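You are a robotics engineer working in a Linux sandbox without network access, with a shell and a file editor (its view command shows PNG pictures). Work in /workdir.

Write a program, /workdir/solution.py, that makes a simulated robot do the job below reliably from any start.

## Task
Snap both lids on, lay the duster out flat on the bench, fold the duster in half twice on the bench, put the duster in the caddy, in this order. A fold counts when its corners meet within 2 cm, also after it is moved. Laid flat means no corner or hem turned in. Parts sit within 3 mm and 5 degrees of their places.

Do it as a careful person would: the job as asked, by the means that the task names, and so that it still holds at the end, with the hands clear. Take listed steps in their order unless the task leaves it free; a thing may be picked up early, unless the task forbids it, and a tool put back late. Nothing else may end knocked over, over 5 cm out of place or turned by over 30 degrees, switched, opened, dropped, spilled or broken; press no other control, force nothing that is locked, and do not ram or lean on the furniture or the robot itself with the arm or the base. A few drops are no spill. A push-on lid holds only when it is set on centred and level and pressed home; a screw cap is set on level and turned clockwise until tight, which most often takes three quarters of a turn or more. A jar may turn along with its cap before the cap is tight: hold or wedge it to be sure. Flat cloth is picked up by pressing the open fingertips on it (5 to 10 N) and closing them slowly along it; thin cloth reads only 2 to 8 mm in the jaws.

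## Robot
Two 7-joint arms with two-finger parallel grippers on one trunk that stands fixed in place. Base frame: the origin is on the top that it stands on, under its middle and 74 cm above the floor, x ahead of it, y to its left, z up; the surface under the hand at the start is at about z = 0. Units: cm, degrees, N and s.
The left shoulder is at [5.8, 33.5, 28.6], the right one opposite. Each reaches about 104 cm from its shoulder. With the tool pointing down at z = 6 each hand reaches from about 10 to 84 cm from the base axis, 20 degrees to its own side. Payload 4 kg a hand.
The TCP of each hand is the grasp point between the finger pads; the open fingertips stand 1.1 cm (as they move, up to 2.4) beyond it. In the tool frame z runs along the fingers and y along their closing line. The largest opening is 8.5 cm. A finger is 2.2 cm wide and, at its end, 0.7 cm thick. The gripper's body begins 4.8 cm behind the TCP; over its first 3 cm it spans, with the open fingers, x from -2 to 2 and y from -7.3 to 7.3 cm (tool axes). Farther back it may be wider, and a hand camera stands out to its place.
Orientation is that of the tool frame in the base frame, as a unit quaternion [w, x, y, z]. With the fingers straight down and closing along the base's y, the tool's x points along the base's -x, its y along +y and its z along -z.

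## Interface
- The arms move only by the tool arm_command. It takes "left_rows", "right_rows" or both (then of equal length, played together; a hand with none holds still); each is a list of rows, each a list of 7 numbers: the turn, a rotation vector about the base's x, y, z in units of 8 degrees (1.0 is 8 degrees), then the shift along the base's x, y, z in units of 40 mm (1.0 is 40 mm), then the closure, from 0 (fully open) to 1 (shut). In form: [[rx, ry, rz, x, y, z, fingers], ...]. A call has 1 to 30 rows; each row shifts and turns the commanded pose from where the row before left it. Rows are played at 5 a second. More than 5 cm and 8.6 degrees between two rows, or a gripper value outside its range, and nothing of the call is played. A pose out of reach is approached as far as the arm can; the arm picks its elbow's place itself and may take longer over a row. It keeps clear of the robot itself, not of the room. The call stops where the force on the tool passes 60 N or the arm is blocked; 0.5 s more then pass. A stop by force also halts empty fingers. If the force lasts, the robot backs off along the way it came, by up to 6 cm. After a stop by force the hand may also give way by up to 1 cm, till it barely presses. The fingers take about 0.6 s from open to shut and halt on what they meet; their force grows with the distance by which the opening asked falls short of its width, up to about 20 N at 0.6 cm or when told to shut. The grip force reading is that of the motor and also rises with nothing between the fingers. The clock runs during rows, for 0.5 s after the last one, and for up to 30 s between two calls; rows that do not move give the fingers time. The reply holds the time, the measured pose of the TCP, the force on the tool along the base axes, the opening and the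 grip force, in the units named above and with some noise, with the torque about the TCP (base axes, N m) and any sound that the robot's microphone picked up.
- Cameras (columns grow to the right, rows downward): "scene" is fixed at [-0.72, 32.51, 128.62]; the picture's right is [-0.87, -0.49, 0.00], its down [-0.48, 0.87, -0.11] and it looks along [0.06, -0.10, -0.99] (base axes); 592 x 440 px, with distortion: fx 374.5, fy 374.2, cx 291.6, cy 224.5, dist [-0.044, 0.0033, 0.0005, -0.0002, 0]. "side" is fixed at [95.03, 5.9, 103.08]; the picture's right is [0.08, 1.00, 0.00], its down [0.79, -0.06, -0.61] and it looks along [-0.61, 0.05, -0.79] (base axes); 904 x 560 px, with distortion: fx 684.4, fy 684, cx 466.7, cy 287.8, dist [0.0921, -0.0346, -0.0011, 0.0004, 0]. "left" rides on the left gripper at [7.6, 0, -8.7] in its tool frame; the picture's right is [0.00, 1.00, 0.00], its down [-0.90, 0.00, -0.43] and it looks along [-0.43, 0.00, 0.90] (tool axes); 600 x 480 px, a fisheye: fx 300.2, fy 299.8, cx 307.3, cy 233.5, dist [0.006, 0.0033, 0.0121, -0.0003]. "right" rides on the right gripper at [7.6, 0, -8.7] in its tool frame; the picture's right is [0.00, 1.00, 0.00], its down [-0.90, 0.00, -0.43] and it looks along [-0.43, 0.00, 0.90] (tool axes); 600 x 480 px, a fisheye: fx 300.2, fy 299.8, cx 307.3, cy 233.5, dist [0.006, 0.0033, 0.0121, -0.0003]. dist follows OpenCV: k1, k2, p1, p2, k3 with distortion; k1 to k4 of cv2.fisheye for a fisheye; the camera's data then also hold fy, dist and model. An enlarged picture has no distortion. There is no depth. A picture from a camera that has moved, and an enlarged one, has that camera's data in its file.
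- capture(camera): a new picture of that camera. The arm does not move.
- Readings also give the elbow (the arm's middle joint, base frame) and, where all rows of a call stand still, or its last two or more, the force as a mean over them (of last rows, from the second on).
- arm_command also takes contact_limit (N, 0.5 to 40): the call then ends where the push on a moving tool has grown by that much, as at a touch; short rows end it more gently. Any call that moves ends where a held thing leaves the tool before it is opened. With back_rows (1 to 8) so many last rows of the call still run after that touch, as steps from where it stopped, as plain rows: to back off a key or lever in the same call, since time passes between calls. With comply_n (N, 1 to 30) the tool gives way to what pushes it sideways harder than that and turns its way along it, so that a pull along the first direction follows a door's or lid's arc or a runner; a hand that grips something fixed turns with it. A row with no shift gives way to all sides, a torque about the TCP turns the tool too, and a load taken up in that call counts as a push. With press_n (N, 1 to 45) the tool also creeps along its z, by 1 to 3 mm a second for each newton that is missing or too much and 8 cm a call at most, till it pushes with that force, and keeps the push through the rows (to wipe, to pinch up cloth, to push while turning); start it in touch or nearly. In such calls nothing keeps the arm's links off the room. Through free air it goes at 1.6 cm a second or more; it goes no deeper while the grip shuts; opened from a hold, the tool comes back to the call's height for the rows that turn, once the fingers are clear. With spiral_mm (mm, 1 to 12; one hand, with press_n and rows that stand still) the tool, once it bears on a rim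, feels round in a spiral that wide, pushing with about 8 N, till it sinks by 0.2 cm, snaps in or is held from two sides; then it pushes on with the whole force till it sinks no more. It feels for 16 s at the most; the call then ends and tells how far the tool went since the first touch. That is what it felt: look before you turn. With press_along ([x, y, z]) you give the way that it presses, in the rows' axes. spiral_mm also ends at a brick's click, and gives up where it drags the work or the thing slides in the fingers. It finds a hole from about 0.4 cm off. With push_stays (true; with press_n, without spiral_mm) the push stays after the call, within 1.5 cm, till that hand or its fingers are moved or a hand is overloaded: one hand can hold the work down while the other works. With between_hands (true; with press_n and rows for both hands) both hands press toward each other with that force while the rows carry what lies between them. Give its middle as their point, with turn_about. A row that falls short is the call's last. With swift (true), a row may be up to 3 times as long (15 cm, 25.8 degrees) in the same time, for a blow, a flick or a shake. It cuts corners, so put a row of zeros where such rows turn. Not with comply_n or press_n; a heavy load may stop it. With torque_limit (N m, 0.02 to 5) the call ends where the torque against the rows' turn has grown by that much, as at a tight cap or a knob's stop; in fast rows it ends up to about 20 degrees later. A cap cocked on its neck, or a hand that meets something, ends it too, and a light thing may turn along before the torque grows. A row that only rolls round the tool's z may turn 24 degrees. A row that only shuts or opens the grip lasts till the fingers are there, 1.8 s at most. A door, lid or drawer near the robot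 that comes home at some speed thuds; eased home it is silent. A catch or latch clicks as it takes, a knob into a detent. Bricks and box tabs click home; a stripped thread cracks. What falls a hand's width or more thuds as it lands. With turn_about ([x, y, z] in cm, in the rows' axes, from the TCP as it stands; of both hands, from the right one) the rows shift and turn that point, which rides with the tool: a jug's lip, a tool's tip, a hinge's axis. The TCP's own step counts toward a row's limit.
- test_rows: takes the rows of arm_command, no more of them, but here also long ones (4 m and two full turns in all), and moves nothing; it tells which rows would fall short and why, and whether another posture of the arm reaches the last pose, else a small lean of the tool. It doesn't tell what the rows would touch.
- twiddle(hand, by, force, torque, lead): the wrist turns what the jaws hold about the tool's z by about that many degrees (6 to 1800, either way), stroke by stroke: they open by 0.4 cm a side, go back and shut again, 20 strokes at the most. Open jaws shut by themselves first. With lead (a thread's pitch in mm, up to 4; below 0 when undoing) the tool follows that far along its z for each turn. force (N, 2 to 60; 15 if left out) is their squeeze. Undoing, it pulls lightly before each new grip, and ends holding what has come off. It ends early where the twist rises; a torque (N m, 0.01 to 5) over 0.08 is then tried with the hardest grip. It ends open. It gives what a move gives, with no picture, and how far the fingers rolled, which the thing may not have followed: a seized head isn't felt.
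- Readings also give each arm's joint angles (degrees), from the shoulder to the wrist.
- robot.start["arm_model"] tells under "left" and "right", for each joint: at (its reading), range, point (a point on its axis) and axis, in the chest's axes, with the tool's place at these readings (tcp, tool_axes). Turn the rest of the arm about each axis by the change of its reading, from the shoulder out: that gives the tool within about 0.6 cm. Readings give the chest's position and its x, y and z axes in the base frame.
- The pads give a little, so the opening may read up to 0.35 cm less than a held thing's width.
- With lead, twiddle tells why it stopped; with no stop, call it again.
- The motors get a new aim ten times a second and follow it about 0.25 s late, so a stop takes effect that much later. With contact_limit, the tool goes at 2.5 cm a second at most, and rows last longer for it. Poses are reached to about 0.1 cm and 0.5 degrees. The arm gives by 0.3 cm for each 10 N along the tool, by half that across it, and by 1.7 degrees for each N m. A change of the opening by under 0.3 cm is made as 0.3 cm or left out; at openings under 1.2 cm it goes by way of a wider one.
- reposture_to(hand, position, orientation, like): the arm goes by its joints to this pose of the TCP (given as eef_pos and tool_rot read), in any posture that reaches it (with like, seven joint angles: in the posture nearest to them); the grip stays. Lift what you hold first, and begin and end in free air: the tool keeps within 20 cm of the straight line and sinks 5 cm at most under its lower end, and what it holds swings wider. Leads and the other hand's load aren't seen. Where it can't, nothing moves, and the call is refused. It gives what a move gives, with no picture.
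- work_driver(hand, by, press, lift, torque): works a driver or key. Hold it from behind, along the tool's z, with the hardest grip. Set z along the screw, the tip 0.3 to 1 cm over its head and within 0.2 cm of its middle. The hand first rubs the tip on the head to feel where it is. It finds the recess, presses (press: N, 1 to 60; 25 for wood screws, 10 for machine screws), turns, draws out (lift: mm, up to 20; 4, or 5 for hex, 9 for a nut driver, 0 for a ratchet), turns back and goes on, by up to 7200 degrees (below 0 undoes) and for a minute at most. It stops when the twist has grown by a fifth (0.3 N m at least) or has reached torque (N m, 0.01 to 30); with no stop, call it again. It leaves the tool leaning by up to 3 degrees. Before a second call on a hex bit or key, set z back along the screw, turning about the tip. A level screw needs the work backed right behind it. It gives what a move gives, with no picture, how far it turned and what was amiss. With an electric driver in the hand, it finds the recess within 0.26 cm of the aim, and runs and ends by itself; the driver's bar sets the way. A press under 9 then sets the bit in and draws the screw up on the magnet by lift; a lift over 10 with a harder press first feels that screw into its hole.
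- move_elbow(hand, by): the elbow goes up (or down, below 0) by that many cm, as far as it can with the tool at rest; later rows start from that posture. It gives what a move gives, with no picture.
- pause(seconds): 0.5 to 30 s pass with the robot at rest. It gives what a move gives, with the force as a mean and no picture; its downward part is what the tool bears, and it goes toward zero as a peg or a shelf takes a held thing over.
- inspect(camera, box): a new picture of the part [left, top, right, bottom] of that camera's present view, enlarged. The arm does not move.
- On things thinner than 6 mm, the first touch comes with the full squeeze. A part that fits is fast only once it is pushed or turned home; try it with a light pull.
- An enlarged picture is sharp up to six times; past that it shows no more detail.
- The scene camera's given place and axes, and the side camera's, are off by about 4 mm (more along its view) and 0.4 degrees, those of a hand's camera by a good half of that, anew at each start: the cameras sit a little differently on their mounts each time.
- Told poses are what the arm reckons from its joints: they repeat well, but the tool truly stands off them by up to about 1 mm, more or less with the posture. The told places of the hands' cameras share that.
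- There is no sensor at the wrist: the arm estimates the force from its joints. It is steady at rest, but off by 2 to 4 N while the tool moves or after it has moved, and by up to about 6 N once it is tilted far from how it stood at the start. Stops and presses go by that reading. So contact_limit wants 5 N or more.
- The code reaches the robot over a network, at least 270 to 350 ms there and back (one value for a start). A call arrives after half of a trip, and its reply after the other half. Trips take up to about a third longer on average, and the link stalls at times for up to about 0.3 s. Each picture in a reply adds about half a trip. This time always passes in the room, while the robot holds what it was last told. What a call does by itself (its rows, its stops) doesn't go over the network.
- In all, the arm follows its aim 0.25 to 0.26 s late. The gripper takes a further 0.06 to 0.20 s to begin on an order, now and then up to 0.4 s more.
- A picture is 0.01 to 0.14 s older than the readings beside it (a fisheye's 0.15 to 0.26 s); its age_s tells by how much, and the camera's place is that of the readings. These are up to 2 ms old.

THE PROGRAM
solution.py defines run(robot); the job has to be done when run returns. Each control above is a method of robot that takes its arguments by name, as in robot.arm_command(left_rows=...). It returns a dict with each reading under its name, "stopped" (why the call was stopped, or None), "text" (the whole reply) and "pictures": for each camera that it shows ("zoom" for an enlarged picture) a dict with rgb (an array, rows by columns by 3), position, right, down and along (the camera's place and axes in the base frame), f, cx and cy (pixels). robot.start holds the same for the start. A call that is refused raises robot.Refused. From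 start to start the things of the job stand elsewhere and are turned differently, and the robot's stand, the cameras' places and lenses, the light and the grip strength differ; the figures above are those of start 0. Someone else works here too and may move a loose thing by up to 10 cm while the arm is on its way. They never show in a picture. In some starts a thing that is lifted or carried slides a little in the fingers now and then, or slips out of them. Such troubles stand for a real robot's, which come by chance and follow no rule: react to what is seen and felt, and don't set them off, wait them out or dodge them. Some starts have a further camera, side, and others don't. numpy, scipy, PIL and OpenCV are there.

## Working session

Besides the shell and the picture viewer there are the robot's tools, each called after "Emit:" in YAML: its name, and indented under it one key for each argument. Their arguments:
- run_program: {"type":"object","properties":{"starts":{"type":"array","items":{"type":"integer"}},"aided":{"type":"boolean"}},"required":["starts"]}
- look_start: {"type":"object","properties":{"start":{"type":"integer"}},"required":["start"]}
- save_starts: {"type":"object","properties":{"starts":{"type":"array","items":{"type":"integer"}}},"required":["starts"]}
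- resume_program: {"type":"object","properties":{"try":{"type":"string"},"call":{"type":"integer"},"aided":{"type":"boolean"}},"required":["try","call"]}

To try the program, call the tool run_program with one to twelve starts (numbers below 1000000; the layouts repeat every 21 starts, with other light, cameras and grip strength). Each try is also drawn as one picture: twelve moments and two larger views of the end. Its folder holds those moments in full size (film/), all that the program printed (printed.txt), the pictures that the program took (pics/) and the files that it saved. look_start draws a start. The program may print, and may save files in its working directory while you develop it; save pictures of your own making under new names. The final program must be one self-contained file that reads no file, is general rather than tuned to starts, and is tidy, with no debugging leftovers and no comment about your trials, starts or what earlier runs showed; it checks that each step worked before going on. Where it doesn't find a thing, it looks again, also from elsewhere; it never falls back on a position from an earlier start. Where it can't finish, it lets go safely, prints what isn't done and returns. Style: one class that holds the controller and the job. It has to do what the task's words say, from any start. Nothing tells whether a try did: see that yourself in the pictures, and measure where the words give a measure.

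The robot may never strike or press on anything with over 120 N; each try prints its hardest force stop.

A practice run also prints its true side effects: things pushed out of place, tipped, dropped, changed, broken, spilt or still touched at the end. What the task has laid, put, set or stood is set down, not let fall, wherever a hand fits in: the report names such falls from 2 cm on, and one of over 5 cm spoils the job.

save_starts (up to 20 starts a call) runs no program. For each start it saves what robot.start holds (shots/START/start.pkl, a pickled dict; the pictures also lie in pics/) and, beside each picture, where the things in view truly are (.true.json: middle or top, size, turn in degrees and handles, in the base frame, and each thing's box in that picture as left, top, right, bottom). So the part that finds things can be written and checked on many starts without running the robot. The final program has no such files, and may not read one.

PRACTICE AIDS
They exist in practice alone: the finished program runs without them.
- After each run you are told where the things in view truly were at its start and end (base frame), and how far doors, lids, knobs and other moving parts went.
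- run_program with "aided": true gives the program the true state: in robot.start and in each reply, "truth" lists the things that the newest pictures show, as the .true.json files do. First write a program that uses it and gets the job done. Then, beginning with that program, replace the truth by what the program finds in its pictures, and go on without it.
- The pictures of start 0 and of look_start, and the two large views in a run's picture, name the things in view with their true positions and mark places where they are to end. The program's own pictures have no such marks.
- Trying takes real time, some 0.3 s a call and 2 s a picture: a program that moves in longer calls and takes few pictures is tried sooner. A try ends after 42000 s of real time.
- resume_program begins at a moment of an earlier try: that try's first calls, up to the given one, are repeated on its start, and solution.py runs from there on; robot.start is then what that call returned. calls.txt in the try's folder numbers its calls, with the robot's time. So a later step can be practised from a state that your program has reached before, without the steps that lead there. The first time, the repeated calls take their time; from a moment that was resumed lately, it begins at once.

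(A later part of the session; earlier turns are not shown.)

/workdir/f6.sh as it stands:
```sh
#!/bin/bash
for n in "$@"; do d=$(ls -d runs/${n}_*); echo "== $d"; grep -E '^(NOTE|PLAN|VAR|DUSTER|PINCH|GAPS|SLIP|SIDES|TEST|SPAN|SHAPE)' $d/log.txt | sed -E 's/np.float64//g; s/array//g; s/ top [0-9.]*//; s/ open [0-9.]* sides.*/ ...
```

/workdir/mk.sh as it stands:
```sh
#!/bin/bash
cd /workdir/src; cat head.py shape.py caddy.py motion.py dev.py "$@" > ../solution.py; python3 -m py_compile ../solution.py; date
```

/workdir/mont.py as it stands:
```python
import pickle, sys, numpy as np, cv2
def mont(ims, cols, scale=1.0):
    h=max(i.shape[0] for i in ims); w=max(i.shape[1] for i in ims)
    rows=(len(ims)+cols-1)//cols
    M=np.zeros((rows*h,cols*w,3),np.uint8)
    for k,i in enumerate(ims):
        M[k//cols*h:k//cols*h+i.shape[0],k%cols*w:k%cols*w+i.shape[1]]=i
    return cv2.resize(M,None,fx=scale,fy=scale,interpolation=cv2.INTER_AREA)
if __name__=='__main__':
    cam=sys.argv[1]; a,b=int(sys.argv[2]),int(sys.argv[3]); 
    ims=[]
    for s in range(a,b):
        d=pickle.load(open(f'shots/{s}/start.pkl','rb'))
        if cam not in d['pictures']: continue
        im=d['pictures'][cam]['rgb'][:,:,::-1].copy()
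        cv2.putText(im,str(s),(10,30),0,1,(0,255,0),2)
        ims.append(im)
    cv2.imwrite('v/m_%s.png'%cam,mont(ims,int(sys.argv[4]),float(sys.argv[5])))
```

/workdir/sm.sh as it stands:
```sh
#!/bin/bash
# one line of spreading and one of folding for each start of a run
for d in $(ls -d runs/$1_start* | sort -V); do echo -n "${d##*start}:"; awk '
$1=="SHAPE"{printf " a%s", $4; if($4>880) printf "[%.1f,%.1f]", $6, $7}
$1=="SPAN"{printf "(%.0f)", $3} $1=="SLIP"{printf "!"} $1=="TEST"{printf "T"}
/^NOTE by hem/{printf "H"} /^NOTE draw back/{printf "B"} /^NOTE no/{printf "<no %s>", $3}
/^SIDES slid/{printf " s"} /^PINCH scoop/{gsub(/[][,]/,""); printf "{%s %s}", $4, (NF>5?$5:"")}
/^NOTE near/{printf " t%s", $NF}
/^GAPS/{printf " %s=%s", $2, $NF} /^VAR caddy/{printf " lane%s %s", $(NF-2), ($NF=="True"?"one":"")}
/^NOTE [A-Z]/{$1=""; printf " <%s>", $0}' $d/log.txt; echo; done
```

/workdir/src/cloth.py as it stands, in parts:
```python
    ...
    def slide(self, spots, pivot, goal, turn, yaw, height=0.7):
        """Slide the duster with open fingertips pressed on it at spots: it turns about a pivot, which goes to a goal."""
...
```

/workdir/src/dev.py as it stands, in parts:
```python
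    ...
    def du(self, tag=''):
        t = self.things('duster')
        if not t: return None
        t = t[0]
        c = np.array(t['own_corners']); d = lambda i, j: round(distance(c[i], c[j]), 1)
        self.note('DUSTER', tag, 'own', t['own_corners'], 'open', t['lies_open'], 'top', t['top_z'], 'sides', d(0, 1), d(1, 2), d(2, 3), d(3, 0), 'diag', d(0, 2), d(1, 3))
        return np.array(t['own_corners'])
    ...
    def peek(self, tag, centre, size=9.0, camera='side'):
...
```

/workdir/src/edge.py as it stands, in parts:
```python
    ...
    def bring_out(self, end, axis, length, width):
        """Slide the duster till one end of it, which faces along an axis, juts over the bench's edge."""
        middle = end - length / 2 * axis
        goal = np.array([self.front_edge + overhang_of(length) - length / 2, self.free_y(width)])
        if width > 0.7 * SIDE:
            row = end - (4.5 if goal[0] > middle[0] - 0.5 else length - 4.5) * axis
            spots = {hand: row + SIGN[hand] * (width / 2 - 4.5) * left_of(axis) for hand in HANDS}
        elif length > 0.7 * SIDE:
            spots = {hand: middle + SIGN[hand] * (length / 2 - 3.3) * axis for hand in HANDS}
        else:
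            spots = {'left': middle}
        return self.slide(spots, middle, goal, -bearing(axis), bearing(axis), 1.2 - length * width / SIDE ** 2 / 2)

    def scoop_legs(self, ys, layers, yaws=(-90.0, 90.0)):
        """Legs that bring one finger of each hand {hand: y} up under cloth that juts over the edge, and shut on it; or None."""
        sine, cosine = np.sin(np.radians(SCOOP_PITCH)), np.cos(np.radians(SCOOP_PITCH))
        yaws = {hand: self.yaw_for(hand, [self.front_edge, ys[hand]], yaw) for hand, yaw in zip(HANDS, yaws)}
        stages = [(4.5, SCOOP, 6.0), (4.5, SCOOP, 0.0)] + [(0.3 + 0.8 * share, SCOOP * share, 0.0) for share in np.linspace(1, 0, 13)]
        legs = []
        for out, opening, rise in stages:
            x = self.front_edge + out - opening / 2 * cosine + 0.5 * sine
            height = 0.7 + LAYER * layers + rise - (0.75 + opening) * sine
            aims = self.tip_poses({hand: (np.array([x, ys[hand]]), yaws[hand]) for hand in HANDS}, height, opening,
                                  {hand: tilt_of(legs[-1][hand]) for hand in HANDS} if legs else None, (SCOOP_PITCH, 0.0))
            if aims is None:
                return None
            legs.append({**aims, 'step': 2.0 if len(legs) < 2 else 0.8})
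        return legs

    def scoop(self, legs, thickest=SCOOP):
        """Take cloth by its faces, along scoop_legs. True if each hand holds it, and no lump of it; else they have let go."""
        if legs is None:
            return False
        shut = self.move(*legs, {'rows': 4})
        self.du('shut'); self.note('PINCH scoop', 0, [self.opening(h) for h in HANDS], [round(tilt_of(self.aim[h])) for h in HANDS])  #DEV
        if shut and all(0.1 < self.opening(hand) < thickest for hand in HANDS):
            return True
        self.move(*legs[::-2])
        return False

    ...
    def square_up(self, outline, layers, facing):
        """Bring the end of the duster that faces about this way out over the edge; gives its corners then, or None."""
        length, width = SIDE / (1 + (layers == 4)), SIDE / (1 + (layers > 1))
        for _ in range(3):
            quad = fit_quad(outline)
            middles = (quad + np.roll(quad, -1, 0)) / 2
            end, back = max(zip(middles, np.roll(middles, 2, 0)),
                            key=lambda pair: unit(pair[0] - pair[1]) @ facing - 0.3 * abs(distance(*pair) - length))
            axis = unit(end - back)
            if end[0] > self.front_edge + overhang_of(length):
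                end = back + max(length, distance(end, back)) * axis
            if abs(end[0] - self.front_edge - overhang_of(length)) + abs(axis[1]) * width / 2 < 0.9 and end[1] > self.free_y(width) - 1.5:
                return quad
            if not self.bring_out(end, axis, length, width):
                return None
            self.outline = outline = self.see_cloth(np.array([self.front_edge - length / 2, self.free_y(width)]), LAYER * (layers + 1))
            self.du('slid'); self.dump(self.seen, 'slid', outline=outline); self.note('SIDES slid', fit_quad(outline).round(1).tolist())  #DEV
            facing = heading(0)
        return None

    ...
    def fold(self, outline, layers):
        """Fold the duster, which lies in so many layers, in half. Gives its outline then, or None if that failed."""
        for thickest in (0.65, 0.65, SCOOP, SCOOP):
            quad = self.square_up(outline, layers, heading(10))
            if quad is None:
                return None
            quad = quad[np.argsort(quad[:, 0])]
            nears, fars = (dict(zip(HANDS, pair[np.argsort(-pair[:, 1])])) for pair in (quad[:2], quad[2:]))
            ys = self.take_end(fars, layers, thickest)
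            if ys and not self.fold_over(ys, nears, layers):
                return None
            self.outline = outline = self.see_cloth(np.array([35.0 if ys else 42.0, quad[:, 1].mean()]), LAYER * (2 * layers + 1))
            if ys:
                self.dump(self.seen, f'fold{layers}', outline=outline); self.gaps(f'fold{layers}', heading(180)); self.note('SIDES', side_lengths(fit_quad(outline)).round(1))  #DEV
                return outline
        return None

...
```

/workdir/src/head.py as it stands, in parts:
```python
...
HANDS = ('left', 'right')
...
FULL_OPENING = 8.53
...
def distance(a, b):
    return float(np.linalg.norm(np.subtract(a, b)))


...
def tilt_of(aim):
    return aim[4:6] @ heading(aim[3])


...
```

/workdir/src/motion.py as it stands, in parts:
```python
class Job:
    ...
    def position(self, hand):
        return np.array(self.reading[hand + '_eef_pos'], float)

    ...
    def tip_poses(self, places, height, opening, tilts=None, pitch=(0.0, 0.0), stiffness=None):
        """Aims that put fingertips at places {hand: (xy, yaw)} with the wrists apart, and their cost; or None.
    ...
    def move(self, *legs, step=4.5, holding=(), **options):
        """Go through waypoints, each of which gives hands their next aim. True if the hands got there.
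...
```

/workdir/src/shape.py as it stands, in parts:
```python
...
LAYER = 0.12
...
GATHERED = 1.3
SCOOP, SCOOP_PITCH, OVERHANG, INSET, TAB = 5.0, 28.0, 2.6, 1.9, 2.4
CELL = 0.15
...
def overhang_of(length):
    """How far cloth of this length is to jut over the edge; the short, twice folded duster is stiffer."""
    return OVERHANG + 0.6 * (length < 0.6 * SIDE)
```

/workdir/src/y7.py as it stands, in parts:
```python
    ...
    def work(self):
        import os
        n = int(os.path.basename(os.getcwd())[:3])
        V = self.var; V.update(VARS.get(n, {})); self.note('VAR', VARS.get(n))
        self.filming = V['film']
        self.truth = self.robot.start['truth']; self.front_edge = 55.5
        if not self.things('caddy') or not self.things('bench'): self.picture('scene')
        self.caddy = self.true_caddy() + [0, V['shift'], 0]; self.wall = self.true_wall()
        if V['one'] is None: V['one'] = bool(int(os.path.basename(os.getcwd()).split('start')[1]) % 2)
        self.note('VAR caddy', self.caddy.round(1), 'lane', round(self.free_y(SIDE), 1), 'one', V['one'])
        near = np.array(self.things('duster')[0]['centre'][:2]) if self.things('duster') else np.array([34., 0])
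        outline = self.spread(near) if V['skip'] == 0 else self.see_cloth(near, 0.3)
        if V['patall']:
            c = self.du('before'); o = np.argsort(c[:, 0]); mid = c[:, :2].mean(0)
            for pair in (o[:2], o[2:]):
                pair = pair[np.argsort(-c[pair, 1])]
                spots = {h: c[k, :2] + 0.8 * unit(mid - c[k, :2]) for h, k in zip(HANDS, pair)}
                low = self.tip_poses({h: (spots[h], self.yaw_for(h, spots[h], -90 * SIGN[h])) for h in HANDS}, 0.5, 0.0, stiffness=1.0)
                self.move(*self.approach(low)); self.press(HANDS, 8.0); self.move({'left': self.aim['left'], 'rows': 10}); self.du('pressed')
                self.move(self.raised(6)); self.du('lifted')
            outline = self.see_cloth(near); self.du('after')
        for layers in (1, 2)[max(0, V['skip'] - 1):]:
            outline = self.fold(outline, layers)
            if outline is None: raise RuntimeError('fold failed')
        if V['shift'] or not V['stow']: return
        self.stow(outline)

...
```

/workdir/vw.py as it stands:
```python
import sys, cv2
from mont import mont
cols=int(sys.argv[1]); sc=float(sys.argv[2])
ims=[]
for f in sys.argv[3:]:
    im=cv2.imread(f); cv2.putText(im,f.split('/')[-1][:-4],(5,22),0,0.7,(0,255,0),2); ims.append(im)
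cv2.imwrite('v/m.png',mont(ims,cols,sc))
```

```bash
cd /workdir && grep -n "OVERHANG" src_old1/*.py | head; grep -n -A16 "def scoop_legs" src_old1/edge.py; ./sm.sh 060; python3 fe.py 060
```

```text
src_old1/shape.py:6:SCOOP_PITCH, OVERHANG, INSET = 28.0, 2.2, 1.5
src_old1/y6.py:14:        self.note('VAR slide', self.slide(spots, far, np.array([self.front_edge + OVERHANG, yc]), -bearing(axis), yaws, opening))
21:    def scoop_legs(self, ys):
22-        """Legs that bring one finger of each hand up under cloth that juts over the bench's edge, and shut on it."""
23-        sine, cosine, wide = np.sin(np.radians(SCOOP_PITCH)), np.cos(np.radians(SCOOP_PITCH)), self.var['wide']
24-        yaws = {hand: self.yaw_for(hand, [self.front_edge, y], -90 * SIGN[hand]) for hand, y in ys.items()}
25-        stages = [(4.2, wide, 6.0), (4.2, wide, 0.0)] + [(0.3 + self.var['out'] * share, wide * share, 0.0) for share in np.linspace(1, 0, 13)]
26-        legs = []
27-        for out, opening, rise in stages:
28-            x = self.front_edge + out - opening / 2 * cosine + 0.5 * sine
29-            aims = self.tip_poses({hand: (np.array([x, y]), yaws[hand]) for hand, y in ys.items()}, 0.5 + rise - (0.75 + opening) * sine,
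30-                                  opening, {hand: tilt_of(legs[-1][hand]) for hand in ys} if legs else None, (SCOOP_PITCH, 0.0))
31-            if aims is None:
32-                return None
33-            legs.append({**aims, 'step': 2.0 if len(legs) < 2 else 0.8})
34-        return legs
35-
36-    def held_at(self, spots, height, pitch, step=1.5):
37-        """A leg that brings the shut fingertips to spots at a height, with the wrists pitched toward +x; or None."""
0: lane12.7  a171 a311(18) a375B a377(24) a463(35) a530(29) a831H{1.12 0.25} a956[0.5,0.4]B a961[0.5,0.6] s{0.22 0.25} t1.2 t2.3 fold1=1.1 s{0.29 0.29} t1.9 t1.4 fold2=1.2 s{0.43 0.5} hang=3.6 laid=3.5 stow=3.2
2: lane16.0  a210 a257(25) a649B a746(28) a877H{0.65 0.0} a903[1.6,3.8]B a917[0.5,2.8](29) a877H{0.21 0.15} a980[0.4,0.3]B a978[0.5,0.3] s{0.15 0.15} t1.7 t2.0 fold1=3.0 s{0.21 0.29} t1.7 t1.6 fold2=18.7 s s{0.44 0.29} hang=17.9 laid=17.4 stow=18.7
3: lane7.8 one a181 a350(19) a417B a490(23)! a351 a307(15) a559 a459 a453(24) a532(29) a505(29) a510(29) a502 a416 a414(16) a615(27) a728H{1.15 0.18} a966[2.4,1.6](29) a868H{0.22 0.18} a987[0.7,0.8] s{0.15 0.15} t1.7 t2.9 fold1=1.5 s{0.3 0.22} t1.8 t2.8 fold2=1.6 s s{0.44 } hang=5.1 laid=4.0 stow=4.5
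4: lane11.1  a205TT a375 a403 a343(22) a394(26) a723(26) a767(24) a745(24) a844(26)! a308 a350 a234(17) a199(16) a389(28) a902[1.1,3.6](29) a894[0.9,3.1]H{0.2 0.2} a1002[0.9,0.6]B a1004[1.0,0.7] s{0.15 0.15} t1.4 t2.3 fold1=2.0 s s{0.41 0.24} t3.3 t3.9 fold2=2.5 s{0.52 } hang=8.1 laid=7.7 stow=6.8
7: lane12.5 one a179 a351(16) a636(25) a849(30) a859H{0.27 1.11} a976[0.6,0.4] s{0.24 0.19} t3.3 t2.4 fold1=1.1 s s{0.35 0.27} t3.2 t2.8 fold2=2.2 s s{0.43 } hang=11.0 laid=3.6 stow=1.6
9: lane14.5 one a195 a325(21) a804(30) a865H{0.16 0.29} a991[0.6,0.8]B a1000[0.6,0.8] s{0.16 0.16} t1.1 t2.1 fold1=1.0 s{0.23 0.23} t1.1 t2.0 fold2=1.3 s{0.52 } hang=4.4 laid=10.6 stow=10.2
10: lane18.8  a170 a356(17) a530(27) a722 a720 a717(22) a751(24) a745(24) a826B a853(27) a865(28) a760H{0.2 0.28} a980[1.4,1.3]H{0.32 0.32} a977[1.0,1.3](29) a854(29) a831H{0.24 0.84} a997[0.7,0.8] s{0.24 0.16} t3.1 t2.1 fold1=1.2 s s{0.32 0.36} t1.9 t5.3 fold2=1.6 s{0.36 0.48} hang=1.5 laid=1.5 stow=1.6
12: lane14.6  a181 a451(22) a537(31)! a338 a409(20) a396B a414 a343(14) a309(13) a321(15) a896[3.4,3.1](30) a871(29) a893[0.9,3.0]H{1.04 0.16} a1019[0.6,0.8]B a1022[0.6,0.9] s{0.16 0.2} t1.7 t2.9 fold1=1.9 s{0.24 0.28} t2.2 t3.0 fold2=2.1 s{0.32 0.28} hang=2.4 laid=2.1 stow=2.0
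14: lane7.8  a172 a298(18) a385(22) a629(28) a853H{0.23 0.23} a965[0.7,0.8] s{0.21 0.21} t3.0 t3.5 fold1=1.7 s s{1.04 0.31} t2.5 t3.2 fold2=2.6 s s{0.44 0.47} hang=2.5 laid=2.5 stow=3.0
16: lane25.3  a183 a369 a488(16) a722(27) a835(24) a787(30)! a266 a277(17) a333(37) a414(24) a772(26) a923[3.8,2.8]T(23) a810(28) a888[2.5,3.1](28) a896[2.3,3.0](26) a894[4.2,3.3](28) a895[1.5,2.6]H{0.27 0.2} a975[1.6,1.2](27)! a367 a408(30)
18: lane7.8  a174TTTTTTTT a302(15) a743(29) a866H{0.28 0.28} a982[1.5,1.1]H{0.81 0.2} a992[1.0,0.6] s{0.92 0.17} t2.8 t1.8 fold1=2.3 s{0.25 0.25} t2.8 t2.0 fold2=0.7 sTTTT{1.4 } hang=7.3 laid=5.1 stow=6.2
19: lane15.9 one a243 a295(23) a395(16) a737(27) a923[1.3,1.4]H{0.28 0.25} a986[0.7,0.5] s{0.2 0.15} t2.0 t3.5 fold1=2.9 s{0.2 0.28} t2.6 t2.2 fold2=18.9 s s{0.35 } hang=17.6 laid=17.1 stow=19.0
060/0 ov +1.1 +2.2 drawn +0.1 +0.3 tabz +2.0 +2.4 est +1.2 +2.3 see +0.4 +0.0 +0.0 -0.2 moved -0.9 -0.5 | ex +1.0 +0.4 ey +0.5 +0.5 z 0.5
060/0 ov +1.7 +2.2 drawn +0.2 +0.2 tabz +2.6 +2.9 est +1.9 +1.4 moved -0.7 -0.7 | ex +0.5 -0.7 ey +0.3 -0.3 z 0.6
060/2 ov +1.6 +1.5 drawn +0.1 +0.4 tabz +2.6 +1.9 est +1.7 +2.0 see +0.0 +0.2 +0.5 +0.7 moved -2.8 -2.0 | ex +2.8 +2.9 ey -0.2 -0.2 z 1.2
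060/2 ov +1.7 +1.3 drawn +0.1 +0.1 tabz +2.6 +0.3 est +1.7 +1.6 moved -0.4 -0.5 | ex +0.3 +11.1 ey -0.2 -12.4 z 0.5
060/3 ov +1.5 +1.9 drawn +0.1 +0.2 tabz +2.8 +2.3 est +1.7 +2.9 see +0.1 -0.3 +0.1 -0.2 moved -0.5 +0.0 | ex +0.6 +1.3 ey -0.4 -0.2 z 1.3
060/3 ov +1.7 +1.2 drawn +0.6 +0.5 tabz +2.6 +2.1 est +1.8 +2.8 moved -0.7 -1.1 | ex +0.4 +0.7 ey +0.0 +0.8 z 1.0
060/4 ov +1.4 +1.9 drawn +0.0 +0.0 tabz +1.9 +2.3 est +1.4 +2.3 see -0.1 -0.1 -0.9 -0.8 moved -1.0 -0.4 | ex +0.7 +0.8 ey -1.3 -0.7 z 1.4
060/4 ov +2.2 +1.1 drawn +1.9 +1.3 tabz +1.8 +3.8 est +3.3 +3.9 moved -1.2 -1.1 | ex +0.2 -0.2 ey -0.9 -0.3 z 2.2
060/7 ov +2.3 +2.5 drawn +0.7 +0.8 tabz +3.5 +3.0 est +3.3 +2.4 see +0.3 +0.1 +0.0 +0.1 moved -0.4 -0.6 | ex +0.5 -0.1 ey -0.2 +1.1 z 0.4
060/7 ov +2.2 +2.1 drawn +0.8 +0.9 tabz +2.7 +4.0 est +3.2 +2.8 moved -0.3 -0.8 | ex +0.6 -0.4 ey -1.3 -0.8 z 1.8
060/9 ov +1.7 +1.6 drawn +0.0 +0.0 tabz +2.4 +2.3 est +1.1 +2.1 see -0.3 +0.2 +0.0 -0.2 moved -0.9 -0.4 | ex +0.6 +1.0 ey -0.3 -0.2 z 0.3
060/9 ov +1.2 +1.0 drawn +0.1 +0.2 tabz +2.0 +2.0 est +1.1 +2.0 moved -1.1 -1.2 | ex +0.7 +0.8 ey -0.1 +0.3 z 0.9
060/10 ov +2.3 +1.8 drawn +1.2 +0.1 tabz +3.0 +2.3 est +3.1 +2.1 see +0.0 +0.0 -0.1 -0.1 moved -0.1 -0.3 | ex +0.1 +0.3 ey -0.2 +0.6 z 1.1
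060/10 ov +1.9 +2.2 drawn +0.5 +0.5 tabz +3.5 +3.6 est +1.9 +5.3 moved -1.8 -1.7 | ex -0.2 -1.0 ey +1.2 +0.6 z 0.4
060/12 ov +1.1 +1.6 drawn +0.1 +0.6 tabz +2.1 +2.0 est +1.7 +2.9 see -0.7 -0.2 +0.1 -0.1 moved -1.9 -0.4 | ex +1.4 +1.7 ey -0.7 +0.1 z 1.7
060/12 ov +1.7 +0.9 drawn +0.7 +0.5 tabz +3.0 +2.6 est +2.2 +3.0 moved -2.5 -2.3 | ex +1.2 +1.5 ey -0.2 +0.7 z 0.8
060/14 ov +1.9 +2.2 drawn +0.4 +0.4 tabz +2.9 +3.1 est +3.0 +3.5 see -0.1 +0.0 -0.3 +0.2 moved -0.5 -0.2 | ex +0.8 +1.5 ey -0.8 -0.6 z 1.4
060/14 ov +2.1 +1.9 drawn +0.6 +0.6 tabz +0.7 +2.5 est +2.5 +3.2 moved -0.3 -0.5 | ex +0.3 +0.7 ey -0.8 +0.1 z 2.5
060/18 ov +1.5 +1.9 drawn +1.2 +0.9 tabz +0.9 +2.6 est +2.8 +1.8 see -0.1 +0.2 -2.0 -1.2 moved -0.2 -1.6 | ex +1.4 -0.1 ey -0.5 -0.5 z 2.0
060/18 ov +2.1 +1.7 drawn +0.9 +0.7 tabz +2.8 +3.0 est +2.8 +2.0 moved -0.6 -0.6 | ex +0.6 -0.1 ey -0.2 -0.2 z 1.2
060/19 ov +1.8 +2.1 drawn +0.0 +0.1 tabz +2.8 +2.3 est +2.0 +3.5 see -0.7 -0.3 +0.0 +0.0 moved -2.9 -0.2 | ex +1.9 +2.7 ey -0.1 +0.1 z 1.5
060/19 ov +1.9 +1.5 drawn +0.3 +0.3 tabz +3.0 +0.3 est +2.6 +2.2 moved -0.6 -0.7 | ex +0.2 +11.4 ey -1.0 -12.3 z 1.2
```

```bash
cd /workdir && ls runs/063_start14/*.png runs/061_start14/*.png | tr '\n' ' '; python3 vw.py 4 2 runs/063_start14/v0[89]_corner.png runs/063_start14/v1[0-3]_corner.png
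```

```text
runs/061_start14/film.png runs/061_start14/v01_slid.png runs/061_start14/v02_corner.png runs/061_start14/v03_corner.png runs/061_start14/v04_corner.png runs/061_start14/v05_corner.png runs/061_start14/v06_fold1.png runs/061_start14/v07_slid.png runs/061_start14/v08_slid.png runs/061_start14/v09_corner.png runs/061_start14/v10_corner.png runs/061_start14/v11_slid.png runs/061_start14/v12_slid.png runs/061_start14/v13_slid.png runs/063_start14/film.png runs/063_start14/v01_slid.png runs/063_start14/v02_corner.png runs/063_start14/v03_corner.png runs/063_start14/v04_corner.png runs/063_start14/v05_corner.png runs/063_start14/v06_fold1.png runs/063_start14/v07_slid.png runs/063_start14/v08_slid.png runs/063_start14/v09_corner.png runs/063_start14/v10_corner.png runs/063_start14/v11_corner.png runs/063_start14/v12_corner.png runs/063_start14/v13_corner.png runs/063_start14/v14_corner.png runs/063_start14/v15_fold2.png 
```

```bash
cd /workdir && sed -n 75,112p runs/063_start14/calls.txt | cut -c1-90; grep -n "GAPS fold1" -B6 runs/063_start14/log.txt | cut -c1-120
```

```text
75 252.3 s reposture_to
76 255.9 s arm_command
77 256.2 s capture
78 258.0 s arm_command
79 258.4 s capture
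80 263.3 s arm_command
81 264.3 s arm_command
82 265.3 s arm_command
83 266.3 s arm_command
84 269.3 s arm_command
85 272.4 s arm_command
86 272.7 s capture
87 277.9 s arm_command
88 278.2 s capture
89 278.8 s capture
90 284.8 s arm_command
91 290.1 s arm_command
92 290.4 s capture
93 290.9 s capture
94 295.6 s arm_command
95 297.8 s arm_command
96 303.2 s arm_command
97 305.6 s arm_command
98 309.7 s arm_command
99 310.0 s capture
100 317.2 s arm_command
101 318.2 s arm_command
102 319.2 s arm_command
103 320.2 s arm_command
104 321.2 s arm_command
105 328.0 s arm_command
106 331.3 s arm_command
107 335.5 s arm_command
108 335.8 s capture
109 340.9 s arm_command
110 341.9 s arm_command
111 342.9 s arm_command
112 343.9 s arm_command
23-DUSTER held own [[27.0, 22.7, 1.6], [28.6, -8.6, 1.7], [29.7, -8.1, 3.9], [28.7, 22.2, 3.6]] open 0.5 top 3.9 sides 3
24-  . t=303.2 (98s) L [25.3, 20.7, 2.6] y-90 l6 F[0, -1, 3] w4.47 g0.0 R [26.9, -6.4, 2.7] y-270 l6 F[0, 0, 6] w4.45 g0
25-NOTE pat [3, 6] [[6.0, 0.0], [6.0, 0.0]]
26-  . t=305.6 (101s) L [25.2, 20.7, 9.7] y-90 l6 F[0, -1, 0] w4.47 g0.1 R [26.9, -6.5, 9.7] y-270 l6 F[1, 1, -1] w4.45 
27-DUSTER off own [[24.9, 22.5, 0.1], [27.9, -8.7, 0.5], [27.8, -8.7, 0.8], [25.0, 22.2, 0.3]] open 0.51 top 1.0 sides 3
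28-  . t=309.7 (104s) L [35.5, 7.7, 35.1] y-180 l0 F[-1, 0, -1] w8.48 g0.1 R [37.8, -21.0, 26.1] y-270 l0 F[0, 1, 0] w8.
29:GAPS fold1 along [ 1.5 -1.5 -1.4  1.4] across [-15.7  15.5  15.5 -15.4] z [0.1 0.5 0.8 0.3] top 1.0 max 0.4
```

```bash
cd /workdir && python3 - <<'EOF'
import re
p='src/edge.py'; s=open(p).read()
old=s[s.index("        stages = [(4.5, SCOOP, 6.0)"):s.index("    def scoop(self")]
new='''        top = 0.7 + LAYER * layers
        stages = [(4.5, 3.5, FULL_OPENING), (4.5, -2.6, FULL_OPENING), (1.3, -2.6, FULL_OPENING), (1.45, -1.4, 6.5),
                  (1.15, -0.2, 4.5), (0.75, top - 0.45, 3.0), (0.4, top, 1.8), (0.35, top, 0.9), (0.3, top, 0.0)]
        legs = []
        for out, height, opening in stages:
            x = self.front_edge + out - opening / 2 * cosine + 0.5 * sine
            aims = self.tip_poses({hand: (np.array([x, ys[hand]]), yaws[hand]) for hand in HANDS}, height - 0.75 * sine, opening,
                                  {hand: tilt_of(legs[-1][hand]) for hand in HANDS} if legs else None, (SCOOP_PITCH, 0.0))
            if aims is None:
                return None
            legs.append({**aims, 'step': 1.5, 'rows': 3})
        return legs

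'''
s=s.replace(old,new)
s=s.replace('''        shut = self.move(*legs, {'rows': 4})
''','''        if self.filming:  #DEV
            for k, leg in enumerate(legs[:-1]):  #DEV
                self.move(leg)  #DEV
                if k in (2, 4, 6): self.du(f'stage{k}'); [self.peek(f'sc{k}{h[0]}', self.position(h) + [1.5, 0, -1], 5.0, h) for h in HANDS]  #DEV
            legs, full = legs[-1:], legs  #DEV
        shut = self.move(*legs, {'rows': 4})
        if self.filming: legs = full; [self.peek(f'sc9{h[0]}', self.position(h) + [0, 0, -1], 5.0, h) for h in HANDS]  #DEV
''')
s=s.replace("self.move(*legs[::-2])","self.move(*legs[::-1])")
s=s.replace('''            if end[0] > self.front_edge + overhang_of(length):
                end = back + max(length, distance(end, back)) * axis
''','''            if end[0] > self.front_edge - 0.3:
                end = back + max(length - 0.2, distance(end, back)) * axis
''')
s=s.replace('''            spots = {'left': middle}
        return self.slide(''','''            spots = {'left': middle}
        spots = {hand: np.minimum(spot, [self.front_edge - 1.2, np.inf]) for hand, spot in spots.items()}
        return self.slide(''')
s=s.replace("thickest=SCOOP","thickest=FULL_OPENING").replace("(0.65, 0.65, SCOOP, SCOOP)","(0.65, 0.65, FULL_OPENING, FULL_OPENING)")
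open(p,'w').write(s)
p='src/shape.py'; s=open(p).read()
s=s.replace("SCOOP, SCOOP_PITCH, OVERHANG, INSET, TAB = 5.0, 28.0, 2.6, 1.9, 2.4","SCOOP_PITCH, OVERHANG, INSET, TAB = 28.0, 2.6, 1.9, 2.4")
open(p,'w').write(s)
p='src/y7.py'; s=open(p).read()
s=s.replace("        self.filming = V['film']\n","        self.filming = V['film']; globals()['OVERHANG'] = V.get('ov', OVERHANG)\n")
s=re.sub(r"VARS = .*","VARS = {64: dict(skip=2, film=True), 65: dict(skip=2, ov=2.1), 66: dict(skip=2, ov=3.1)}",s)
open(p,'w').write(s)
EOF
grep -n "SCOOP\b" src/{edge,cloth,shape}.py; ./mk.sh cloth.py edge.py y7.py; R=runs/060_start14;  N=064 python3 fake.py 14 $R/v12_slid.pkl $R/v13_corner.pkl $R/v14_corner.pkl $R/v13_corner.pkl $R/v14_corner.pkl $R/v15_fold2.pkl $R/v17_slid.pkl $R/v19_stow.pkl; grep -v '^  \.' /tmp/fk/064_start14/log.txt | cut -c1-100 | tail -12
```

```text
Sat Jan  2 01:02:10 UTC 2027
REPOSTURE left [-35.7, 35.4, -67.5, 82.8, 32.5, 83.2, 148.3] 
GAPS fold2 along [ 0.8  0.4 -1.2 -0.1] across [-0.9  2.1 -0.3 -0.9] z [0.7 0.8 1.9 0.9] top 3.6 max 
SIDES [16.7 17.9 15.2 14.1]
REPOSTURE left [-35.7, 35.4, -67.5, 82.8, 32.5, 83.2, 148.3] 
DUSTER slid own [[23.7, -27.8, 0.7], [24.1, -30.8, 0.8], [25.7, -28.5, 1.9], [24.6, -27.9, 0.9]] ope
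SIDES slid [[24.4, -27.5], [28.5, -43.7], [43.9, -34.5], [36.8, -21.0]]
REPOSTURE left [-35.7, 35.4, -67.5, 82.8, 32.5, 83.2, 148.3] 
DUSTER slid own [[23.7, -27.8, 0.7], [24.1, -30.8, 0.8], [25.7, -28.5, 1.9], [24.6, -27.9, 0.9]] ope
SIDES slid [[24.4, -27.5], [28.5, -43.7], [43.9, -34.5], [36.8, -21.0]]
REPOSTURE left [-35.7, 35.4, -67.5, 82.8, 32.5, 83.2, 148.3] 
DUSTER slid own [[23.7, -27.8, 0.7], [24.1, -30.8, 0.8], [25.7, -28.5, 1.9], [24.6, -27.9, 0.9]] ope
SIDES slid [[24.4, -27.5], [28.5, -43.7], [43.9, -34.5], [36.8, -21.0]]
```

Emit:
resume_program:
  try: "063_start14"
  call: 106
  aided: true

```text
start 14: the program ran to its end; ended at 516 s after 100 calls; force stops 0; side effects: none; picture: runs/064_start14/film.png
truly, at the start (base frame, cm): pot lid middle [47.8, -39.7, 3.0], turned -152.0 degrees; pot lid middle [29.0, -49.6, 3.0], turned -152.0 degrees; duster middle [23.5, -3.5, 2.4], its own corners [[29.7, -3.1, 0.1], [31.5, -10.8, 0.9], [20.5, 0.4, 5.5], [27.0, 5.7, 0.1]], 19% lying open; bench top [16.5, 25.0, 0.0], turned -90.0 degrees; caddy top [31.6, -31.7, 0.6], turned 28.0 degrees; caddy middle [33.3, -34.9, 2.3], turned -152.0 degrees
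truly, at the end (base frame, cm): pot lid middle [47.8, -39.7, 3.0], turned -152.0 degrees; pot lid middle [29.0, -49.6, 3.0], turned -152.0 degrees; duster middle [33.4, -32.0, 1.2], its own corners [[23.8, -27.9, 0.7], [23.8, -29.4, 1.5], [23.7, -28.9, 1.4], [23.6, -28.3, 0.9]], 26% lying open; bench top [16.5, 25.0, 0.0], turned -90.0 degrees; caddy top [31.6, -31.7, 0.6], turned 28.0 degrees; caddy middle [33.3, -34.9, 2.3], turned -152.0 degrees
```

Emit:
resume_program:
  try: "063_start14"
  call: 106
  aided: true

```text
start 14: the program ran to its end; ended at 457 s after 36 calls; force stops 0; side effects: none; picture: runs/065_start14/film.png
truly, at the start (base frame, cm): pot lid middle [47.8, -39.7, 3.0], turned -152.0 degrees; pot lid middle [29.0, -49.6, 3.0], turned -152.0 degrees; duster middle [23.5, -3.5, 2.4], its own corners [[29.7, -3.1, 0.1], [31.5, -10.8, 0.9], [20.5, 0.4, 5.5], [27.0, 5.7, 0.1]], 19% lying open; bench top [16.5, 25.0, 0.0], turned -90.0 degrees; caddy top [31.6, -31.7, 0.6], turned 28.0 degrees; caddy middle [33.3, -34.9, 2.3], turned -152.0 degrees
truly, at the end (base frame, cm): pot lid middle [47.8, -39.7, 3.0], turned -152.0 degrees; pot lid middle [29.0, -49.6, 3.0], turned -152.0 degrees; duster middle [33.3, -31.8, 1.2], its own corners [[23.5, -27.2, 0.7], [23.9, -29.4, 1.6], [23.8, -29.1, 1.3], [23.6, -27.4, 0.9]], 26% lying open; bench top [16.5, 25.0, 0.0], turned -90.0 degrees; caddy top [31.6, -31.7, 0.6], turned 28.0 degrees; caddy middle [33.3, -34.9, 2.3], turned -152.0 degrees
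```

Emit:
resume_program:
  try: "063_start14"
  call: 106
  aided: true

```text
start 14: the program ran to its end; ended at 520 s after 51 calls; force stops 0; side effects: none; picture: runs/066_start14/film.png
truly, at the start (base frame, cm): pot lid middle [47.8, -39.7, 3.0], turned -152.0 degrees; pot lid middle [29.0, -49.6, 3.0], turned -152.0 degrees; duster middle [23.5, -3.5, 2.4], its own corners [[29.7, -3.1, 0.1], [31.5, -10.8, 0.9], [20.5, 0.4, 5.5], [27.0, 5.7, 0.1]], 19% lying open; bench top [16.5, 25.0, 0.0], turned -90.0 degrees; caddy top [31.6, -31.7, 0.6], turned 28.0 degrees; caddy middle [33.3, -34.9, 2.3], turned -152.0 degrees
truly, at the end (base frame, cm): pot lid middle [47.8, -39.7, 3.0], turned -152.0 degrees; pot lid middle [29.0, -49.6, 3.0], turned -152.0 degrees; duster middle [32.9, -31.4, 1.2], its own corners [[24.1, -29.5, 0.7], [23.4, -29.5, 1.5], [23.3, -29.1, 1.5], [23.6, -26.5, 0.7]], 26% lying open; bench top [16.5, 25.0, 0.0], turned -90.0 degrees; caddy top [31.6, -31.7, 0.6], turned 28.0 degrees; caddy middle [33.3, -34.9, 2.3], turned -152.0 degrees
```

```bash
cd /workdir; ./f6.sh 064 065 066 | grep -v "^SIDES slid\|^VAR caddy"; python3 fe.py 064 065 066
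```

```text
== runs/064_start14
VAR skip: 2 film: True
slid [[58.1 11.4 -1.1] [26.9 11.3 0.5] [27.0 11.3 0.8] [58.3 11.2 -0.3]]
NOTE far [[58.0 10.9] [58.4 -4.0]]
stage2 [[57.7 11.4 -0.9] [26.9 11.3 0.5] [27.0 11.3 0.8] [57.8 11.2 -0.1]]
stage4 [[57.6 11.2 2.1] [26.9 11.3 0.5] [27.0 11.3 0.8] [57.3 11.1 2.6]]
stage6 [[57.1 11.0 3.3] [26.9 11.3 0.5] [27.0 11.3 0.8] [56.8 10.8 3.5]]
shut [[57.4 9.8 3.8] [27.4 11.7 0.4] [27.4 11.6 0.8] [57.3 10.4 3.8]]
PINCH scoop 0 [0.36 0.23] [-8 -6]
DUSTERown [[39.9 9.8 15.0] [27.3 11.6 0.5] [27.3 11.6 0.9] [39.9 10.4 14.7]] open 0.3 top 15.0 sides 19.3 0.4 18.7 0.7 diag 19.0 19.0
NOTE near [27.3 11.2] tab 2.3
NOTE near [26.8 -4. ] tab 1.8
held [[28.9 9.9 4.2] [27.3 11.6 0.4] [27.3 11.5 0.9] [28.9 10.5 4.0]]
NOTE pat [1 3] [[6.0 6.0] [3.0 -6.0]]
off [[26.4 10.9 1.1] [27.3 11.7 0.2] [27.3 11.7 0.6] [26.3 11.2 1.0]]
fold2 along [0.4 -0.5 -0.5 0.5] across [0.5 -0.3 -0.3 0.2] z [1.1 0.2 0.6 1. ] max 1.5
SIDES [15.8 15.6 15.2 15.6]
slid [[58.4 -2.7 1.0] [57.6 -3.4 0.0] [57.6 -3.4 0.5] [58.6 -2.9 0.9]]
slid [[59.3 -3.7 0.3] [58.1 -4.3 -0.8] [58.3 -4.4 -0.4] [59.4 -3.8 0.2]]
PLAN cost 52 line 90 turn -62 swing -62 span 11.7 way 118
stage2 [[58.2 -3.7 0.1] [57.8 -4.1 -0.7] [57.9 -4.2 -0.5] [58.1 -3.9 -0.1]]
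stage4 [[57.5 -3.7 2.1] [57.3 -4.2 1.1] [57.2 -4.2 1.8] [57.5 -3.9 2.0]]
stage6 [[56.0 -3.4 3.8] [56.4 -4.1 2.5] [56.2 -4.0 3.0] [56.0 -3.7 3.5]]
shut [[56.7 -3.5 3.2] [56.6 -4.1 2.4] [56.7 -4.1 2.7] [56.7 -3.8 3.1]]
PINCH scoop 0 [0.44 0.44] [-8 -6]
hang along [0.2 -0.2 -0.1 0. ] across [-0.4 0.4 0.2 -0.1] z [24.3 23.7 23.9 24.2] max 1.0
laid along [0.2 -0.2 -0.1 0.1] across [-0.4 0.4 0.2 -0.1] z [4. 3.8 4. 4.1] max 1.0
stow along [0.6 -0.7 -0.2 0.3] across [-0.4 0.3 0.2 -0. ] z [0.7 1.5 1.4 0.9] max 1.7
== runs/065_start14
VAR skip: 2 ov: 2.1
NOTE far [[57.2 11.4] [57.7 -3.5]]
shut [[56.7 11.7 2.4] [26.5 11.6 0.5] [26.6 11.6 0.8] [56.7 11.6 2.6]]
PINCH scoop 0 [0.29 0.29] [-8 -6]
DUSTERown [[40.3 11.7 13.3] [26.6 11.6 0.5] [26.6 11.6 0.8] [40.2 11.6 13.3]] open 0.3 top 13.6 sides 18.7 0.3 18.5 0.1 diag 18.5 18.7
NOTE near [26.6 11.2] tab 1.5
NOTE near [26.1 -4. ] tab 1.1
held [[27.7 11.4 2.8] [26.7 11.6 0.1] [26.7 11.5 0.5] [27.6 11.2 2.9]]
NOTE pat [2 2] [[6.0 6.0] [3.0 -6.0]]
off [[25.9 11.7 0.8] [26.9 11.9 0.1] [26.9 11.8 0.4] [25.7 11.6 0.7]]
fold2 along [0.4 -0.6 -0.6 0.6] across [0.1 -0.1 -0. 0.2] z [0.8 0.1 0.4 0.7] max 1.4
SIDES [15.6 15.8 15.3 15.5]
slid [[58.1 -2.9 0.8] [57.2 -3.1 0.0] [57.2 -3.1 0.4] [58.3 -2.8 0.7]]
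PLAN cost 52 line 90 turn -62 swing -62 span 11.6 way 118
shut [[56.9 -2.5 3.9] [56.4 -3.0 2.2] [56.4 -3.0 2.4] [57.1 -2.4 3.6]]
PINCH scoop 0 [0.39 0.44] [-8 -6]
hang along [0.1 -0.1 -0. -0.1] across [-0.4 0.5 0.3 -0.4] z [25. 23.5 23.6 24.9] max 1.8
laid along [0.5 -0.4 -0.3 0.2] across [-0.5 0.6 0.5 -0.6] z [4.5 3.4 3.5 4.5] max 1.8
stow along [1. -1.1 -0.8 0.8] across [-0.3 0.4 0.3 -0.3] z [0.7 1.6 1.3 0.9] max 2.4
== runs/066_start14
VAR skip: 2 ov: 3.1
slid [[58.3 11.4 -1.6] [27.4 11.3 0.5] [27.5 11.3 0.9] [58.6 11.3 -0.9]]
NOTE far [[58.6 11.0] [58.8 -4.0]]
shut [[55.9 11.3 0.7] [27.4 11.3 0.5] [27.5 11.3 0.9] [57.3 11.2 3.7]]
PINCH scoop 0 [0.31 0.99] [-8 -6]
NOTE far [[57.8 10.5] [58.6 -3.9]]
shut [[56.5 11.0 0.4] [27.6 11.4 0.5] [27.6 11.4 0.9] [57.6 10.8 3.9]]
PINCH scoop 0 [0.36 0.31] [-8 -8]
DUSTERown [[41.6 11.0 11.9] [27.6 11.4 0.5] [27.6 11.4 0.9] [39.9 10.8 15.0]] open 0.26 top 15.0 sides 18.1 0.4 18.7 3.5 diag 17.8 19.0
NOTE near [27.6 11. ] tab 2.6
NOTE near [27.2 -4.2] tab 2.1
held [[31.3 11.1 1.5] [27.9 11.5 0.1] [28.0 11.4 0.8] [29.6 10.8 4.4]]
NOTE pat [4 2] [[9.0 6.0] [3.0 -6.0]]
off [[28.1 11.2 2.0] [27.8 11.9 0.1] [27.8 11.9 0.3] [25.7 11.0 1.2]]
fold2 along [-0.8 -0.4 -0.4 1.7] across [0.3 -0.4 -0.4 0.5] z [2. 0.1 0.3 1.2] max 2.5
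SIDES [15.7 15.7 15.6 15.7]
slid [[57.6 -3.4 1.9] [57.6 -3.9 -0.1] [57.6 -4.0 0.1] [59.6 -3.0 0.5]]
PLAN cost 52 line 90 turn -62 swing -62 span 11.7 way 118
shut [[55.8 -3.3 1.9] [56.6 -3.8 2.5] [56.7 -3.8 2.7] [57.5 -2.4 4.4]]
PINCH scoop 0 [0.39 0.44] [-8 -6]
hang along [0.3 -0.2 -0.1 -0.1] across [0.1 0.6 0.5 -1.2] z [22.8 23.8 23.9 25.8] max 3.3
laid along [-0.3 -0.2 -0.1 0.6] across [0.2 0.6 0.5 -1.3] z [2.7 3.9 4. 5.3] max 3.2
stow along [-1. -0.7 -0.3 1.9] across [-0. 0.6 0.5 -1. ] z [0.7 1.5 1.5 0.7] max 3.1
064/14 ov +2.6 +2.8 drawn +0.5 +0.4 tabz +4.2 +4.0 est +2.3 +1.8 moved -0.1 -0.1 | ex -0.9 -1.0 ey -0.8 -0.5 z 1.1
066/14 ov +2.8 +3.1 drawn +0.2 +0.1 tabz +1.5 +4.4 est +2.6 +2.1 moved +0.3 +0.4 | ex +0.3 -2.1 ey -0.7 -0.9 z 2.0
```

```bash
cd /workdir; ls runs | tail -4; ls runs/064_start14/p*.png | tr '\n' ' '; python3 vw.py 4 0.8 $(ls runs/064_start14/p*sc*.png | head -8)
```

```text
063_start14
064_start14
065_start14
066_start14
runs/064_start14/p04_sc2l.png runs/064_start14/p05_sc2r.png runs/064_start14/p06_sc4l.png runs/064_start14/p07_sc4r.png runs/064_start14/p08_sc6l.png runs/064_start14/p09_sc6r.png runs/064_start14/p10_sc9l.png runs/064_start14/p11_sc9r.png runs/064_start14/p12_top.png runs/064_start14/p15_held.png runs/064_start14/p20_sc2l.png runs/064_start14/p21_sc2r.png runs/064_start14/p22_sc4l.png runs/064_start14/p23_sc4r.png runs/064_start14/p24_sc6l.png runs/064_start14/p25_sc6r.png runs/064_start14/p26_sc9l.png runs/064_start14/p27_sc9r.png runs/064_start14/p28_hang.png 
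```

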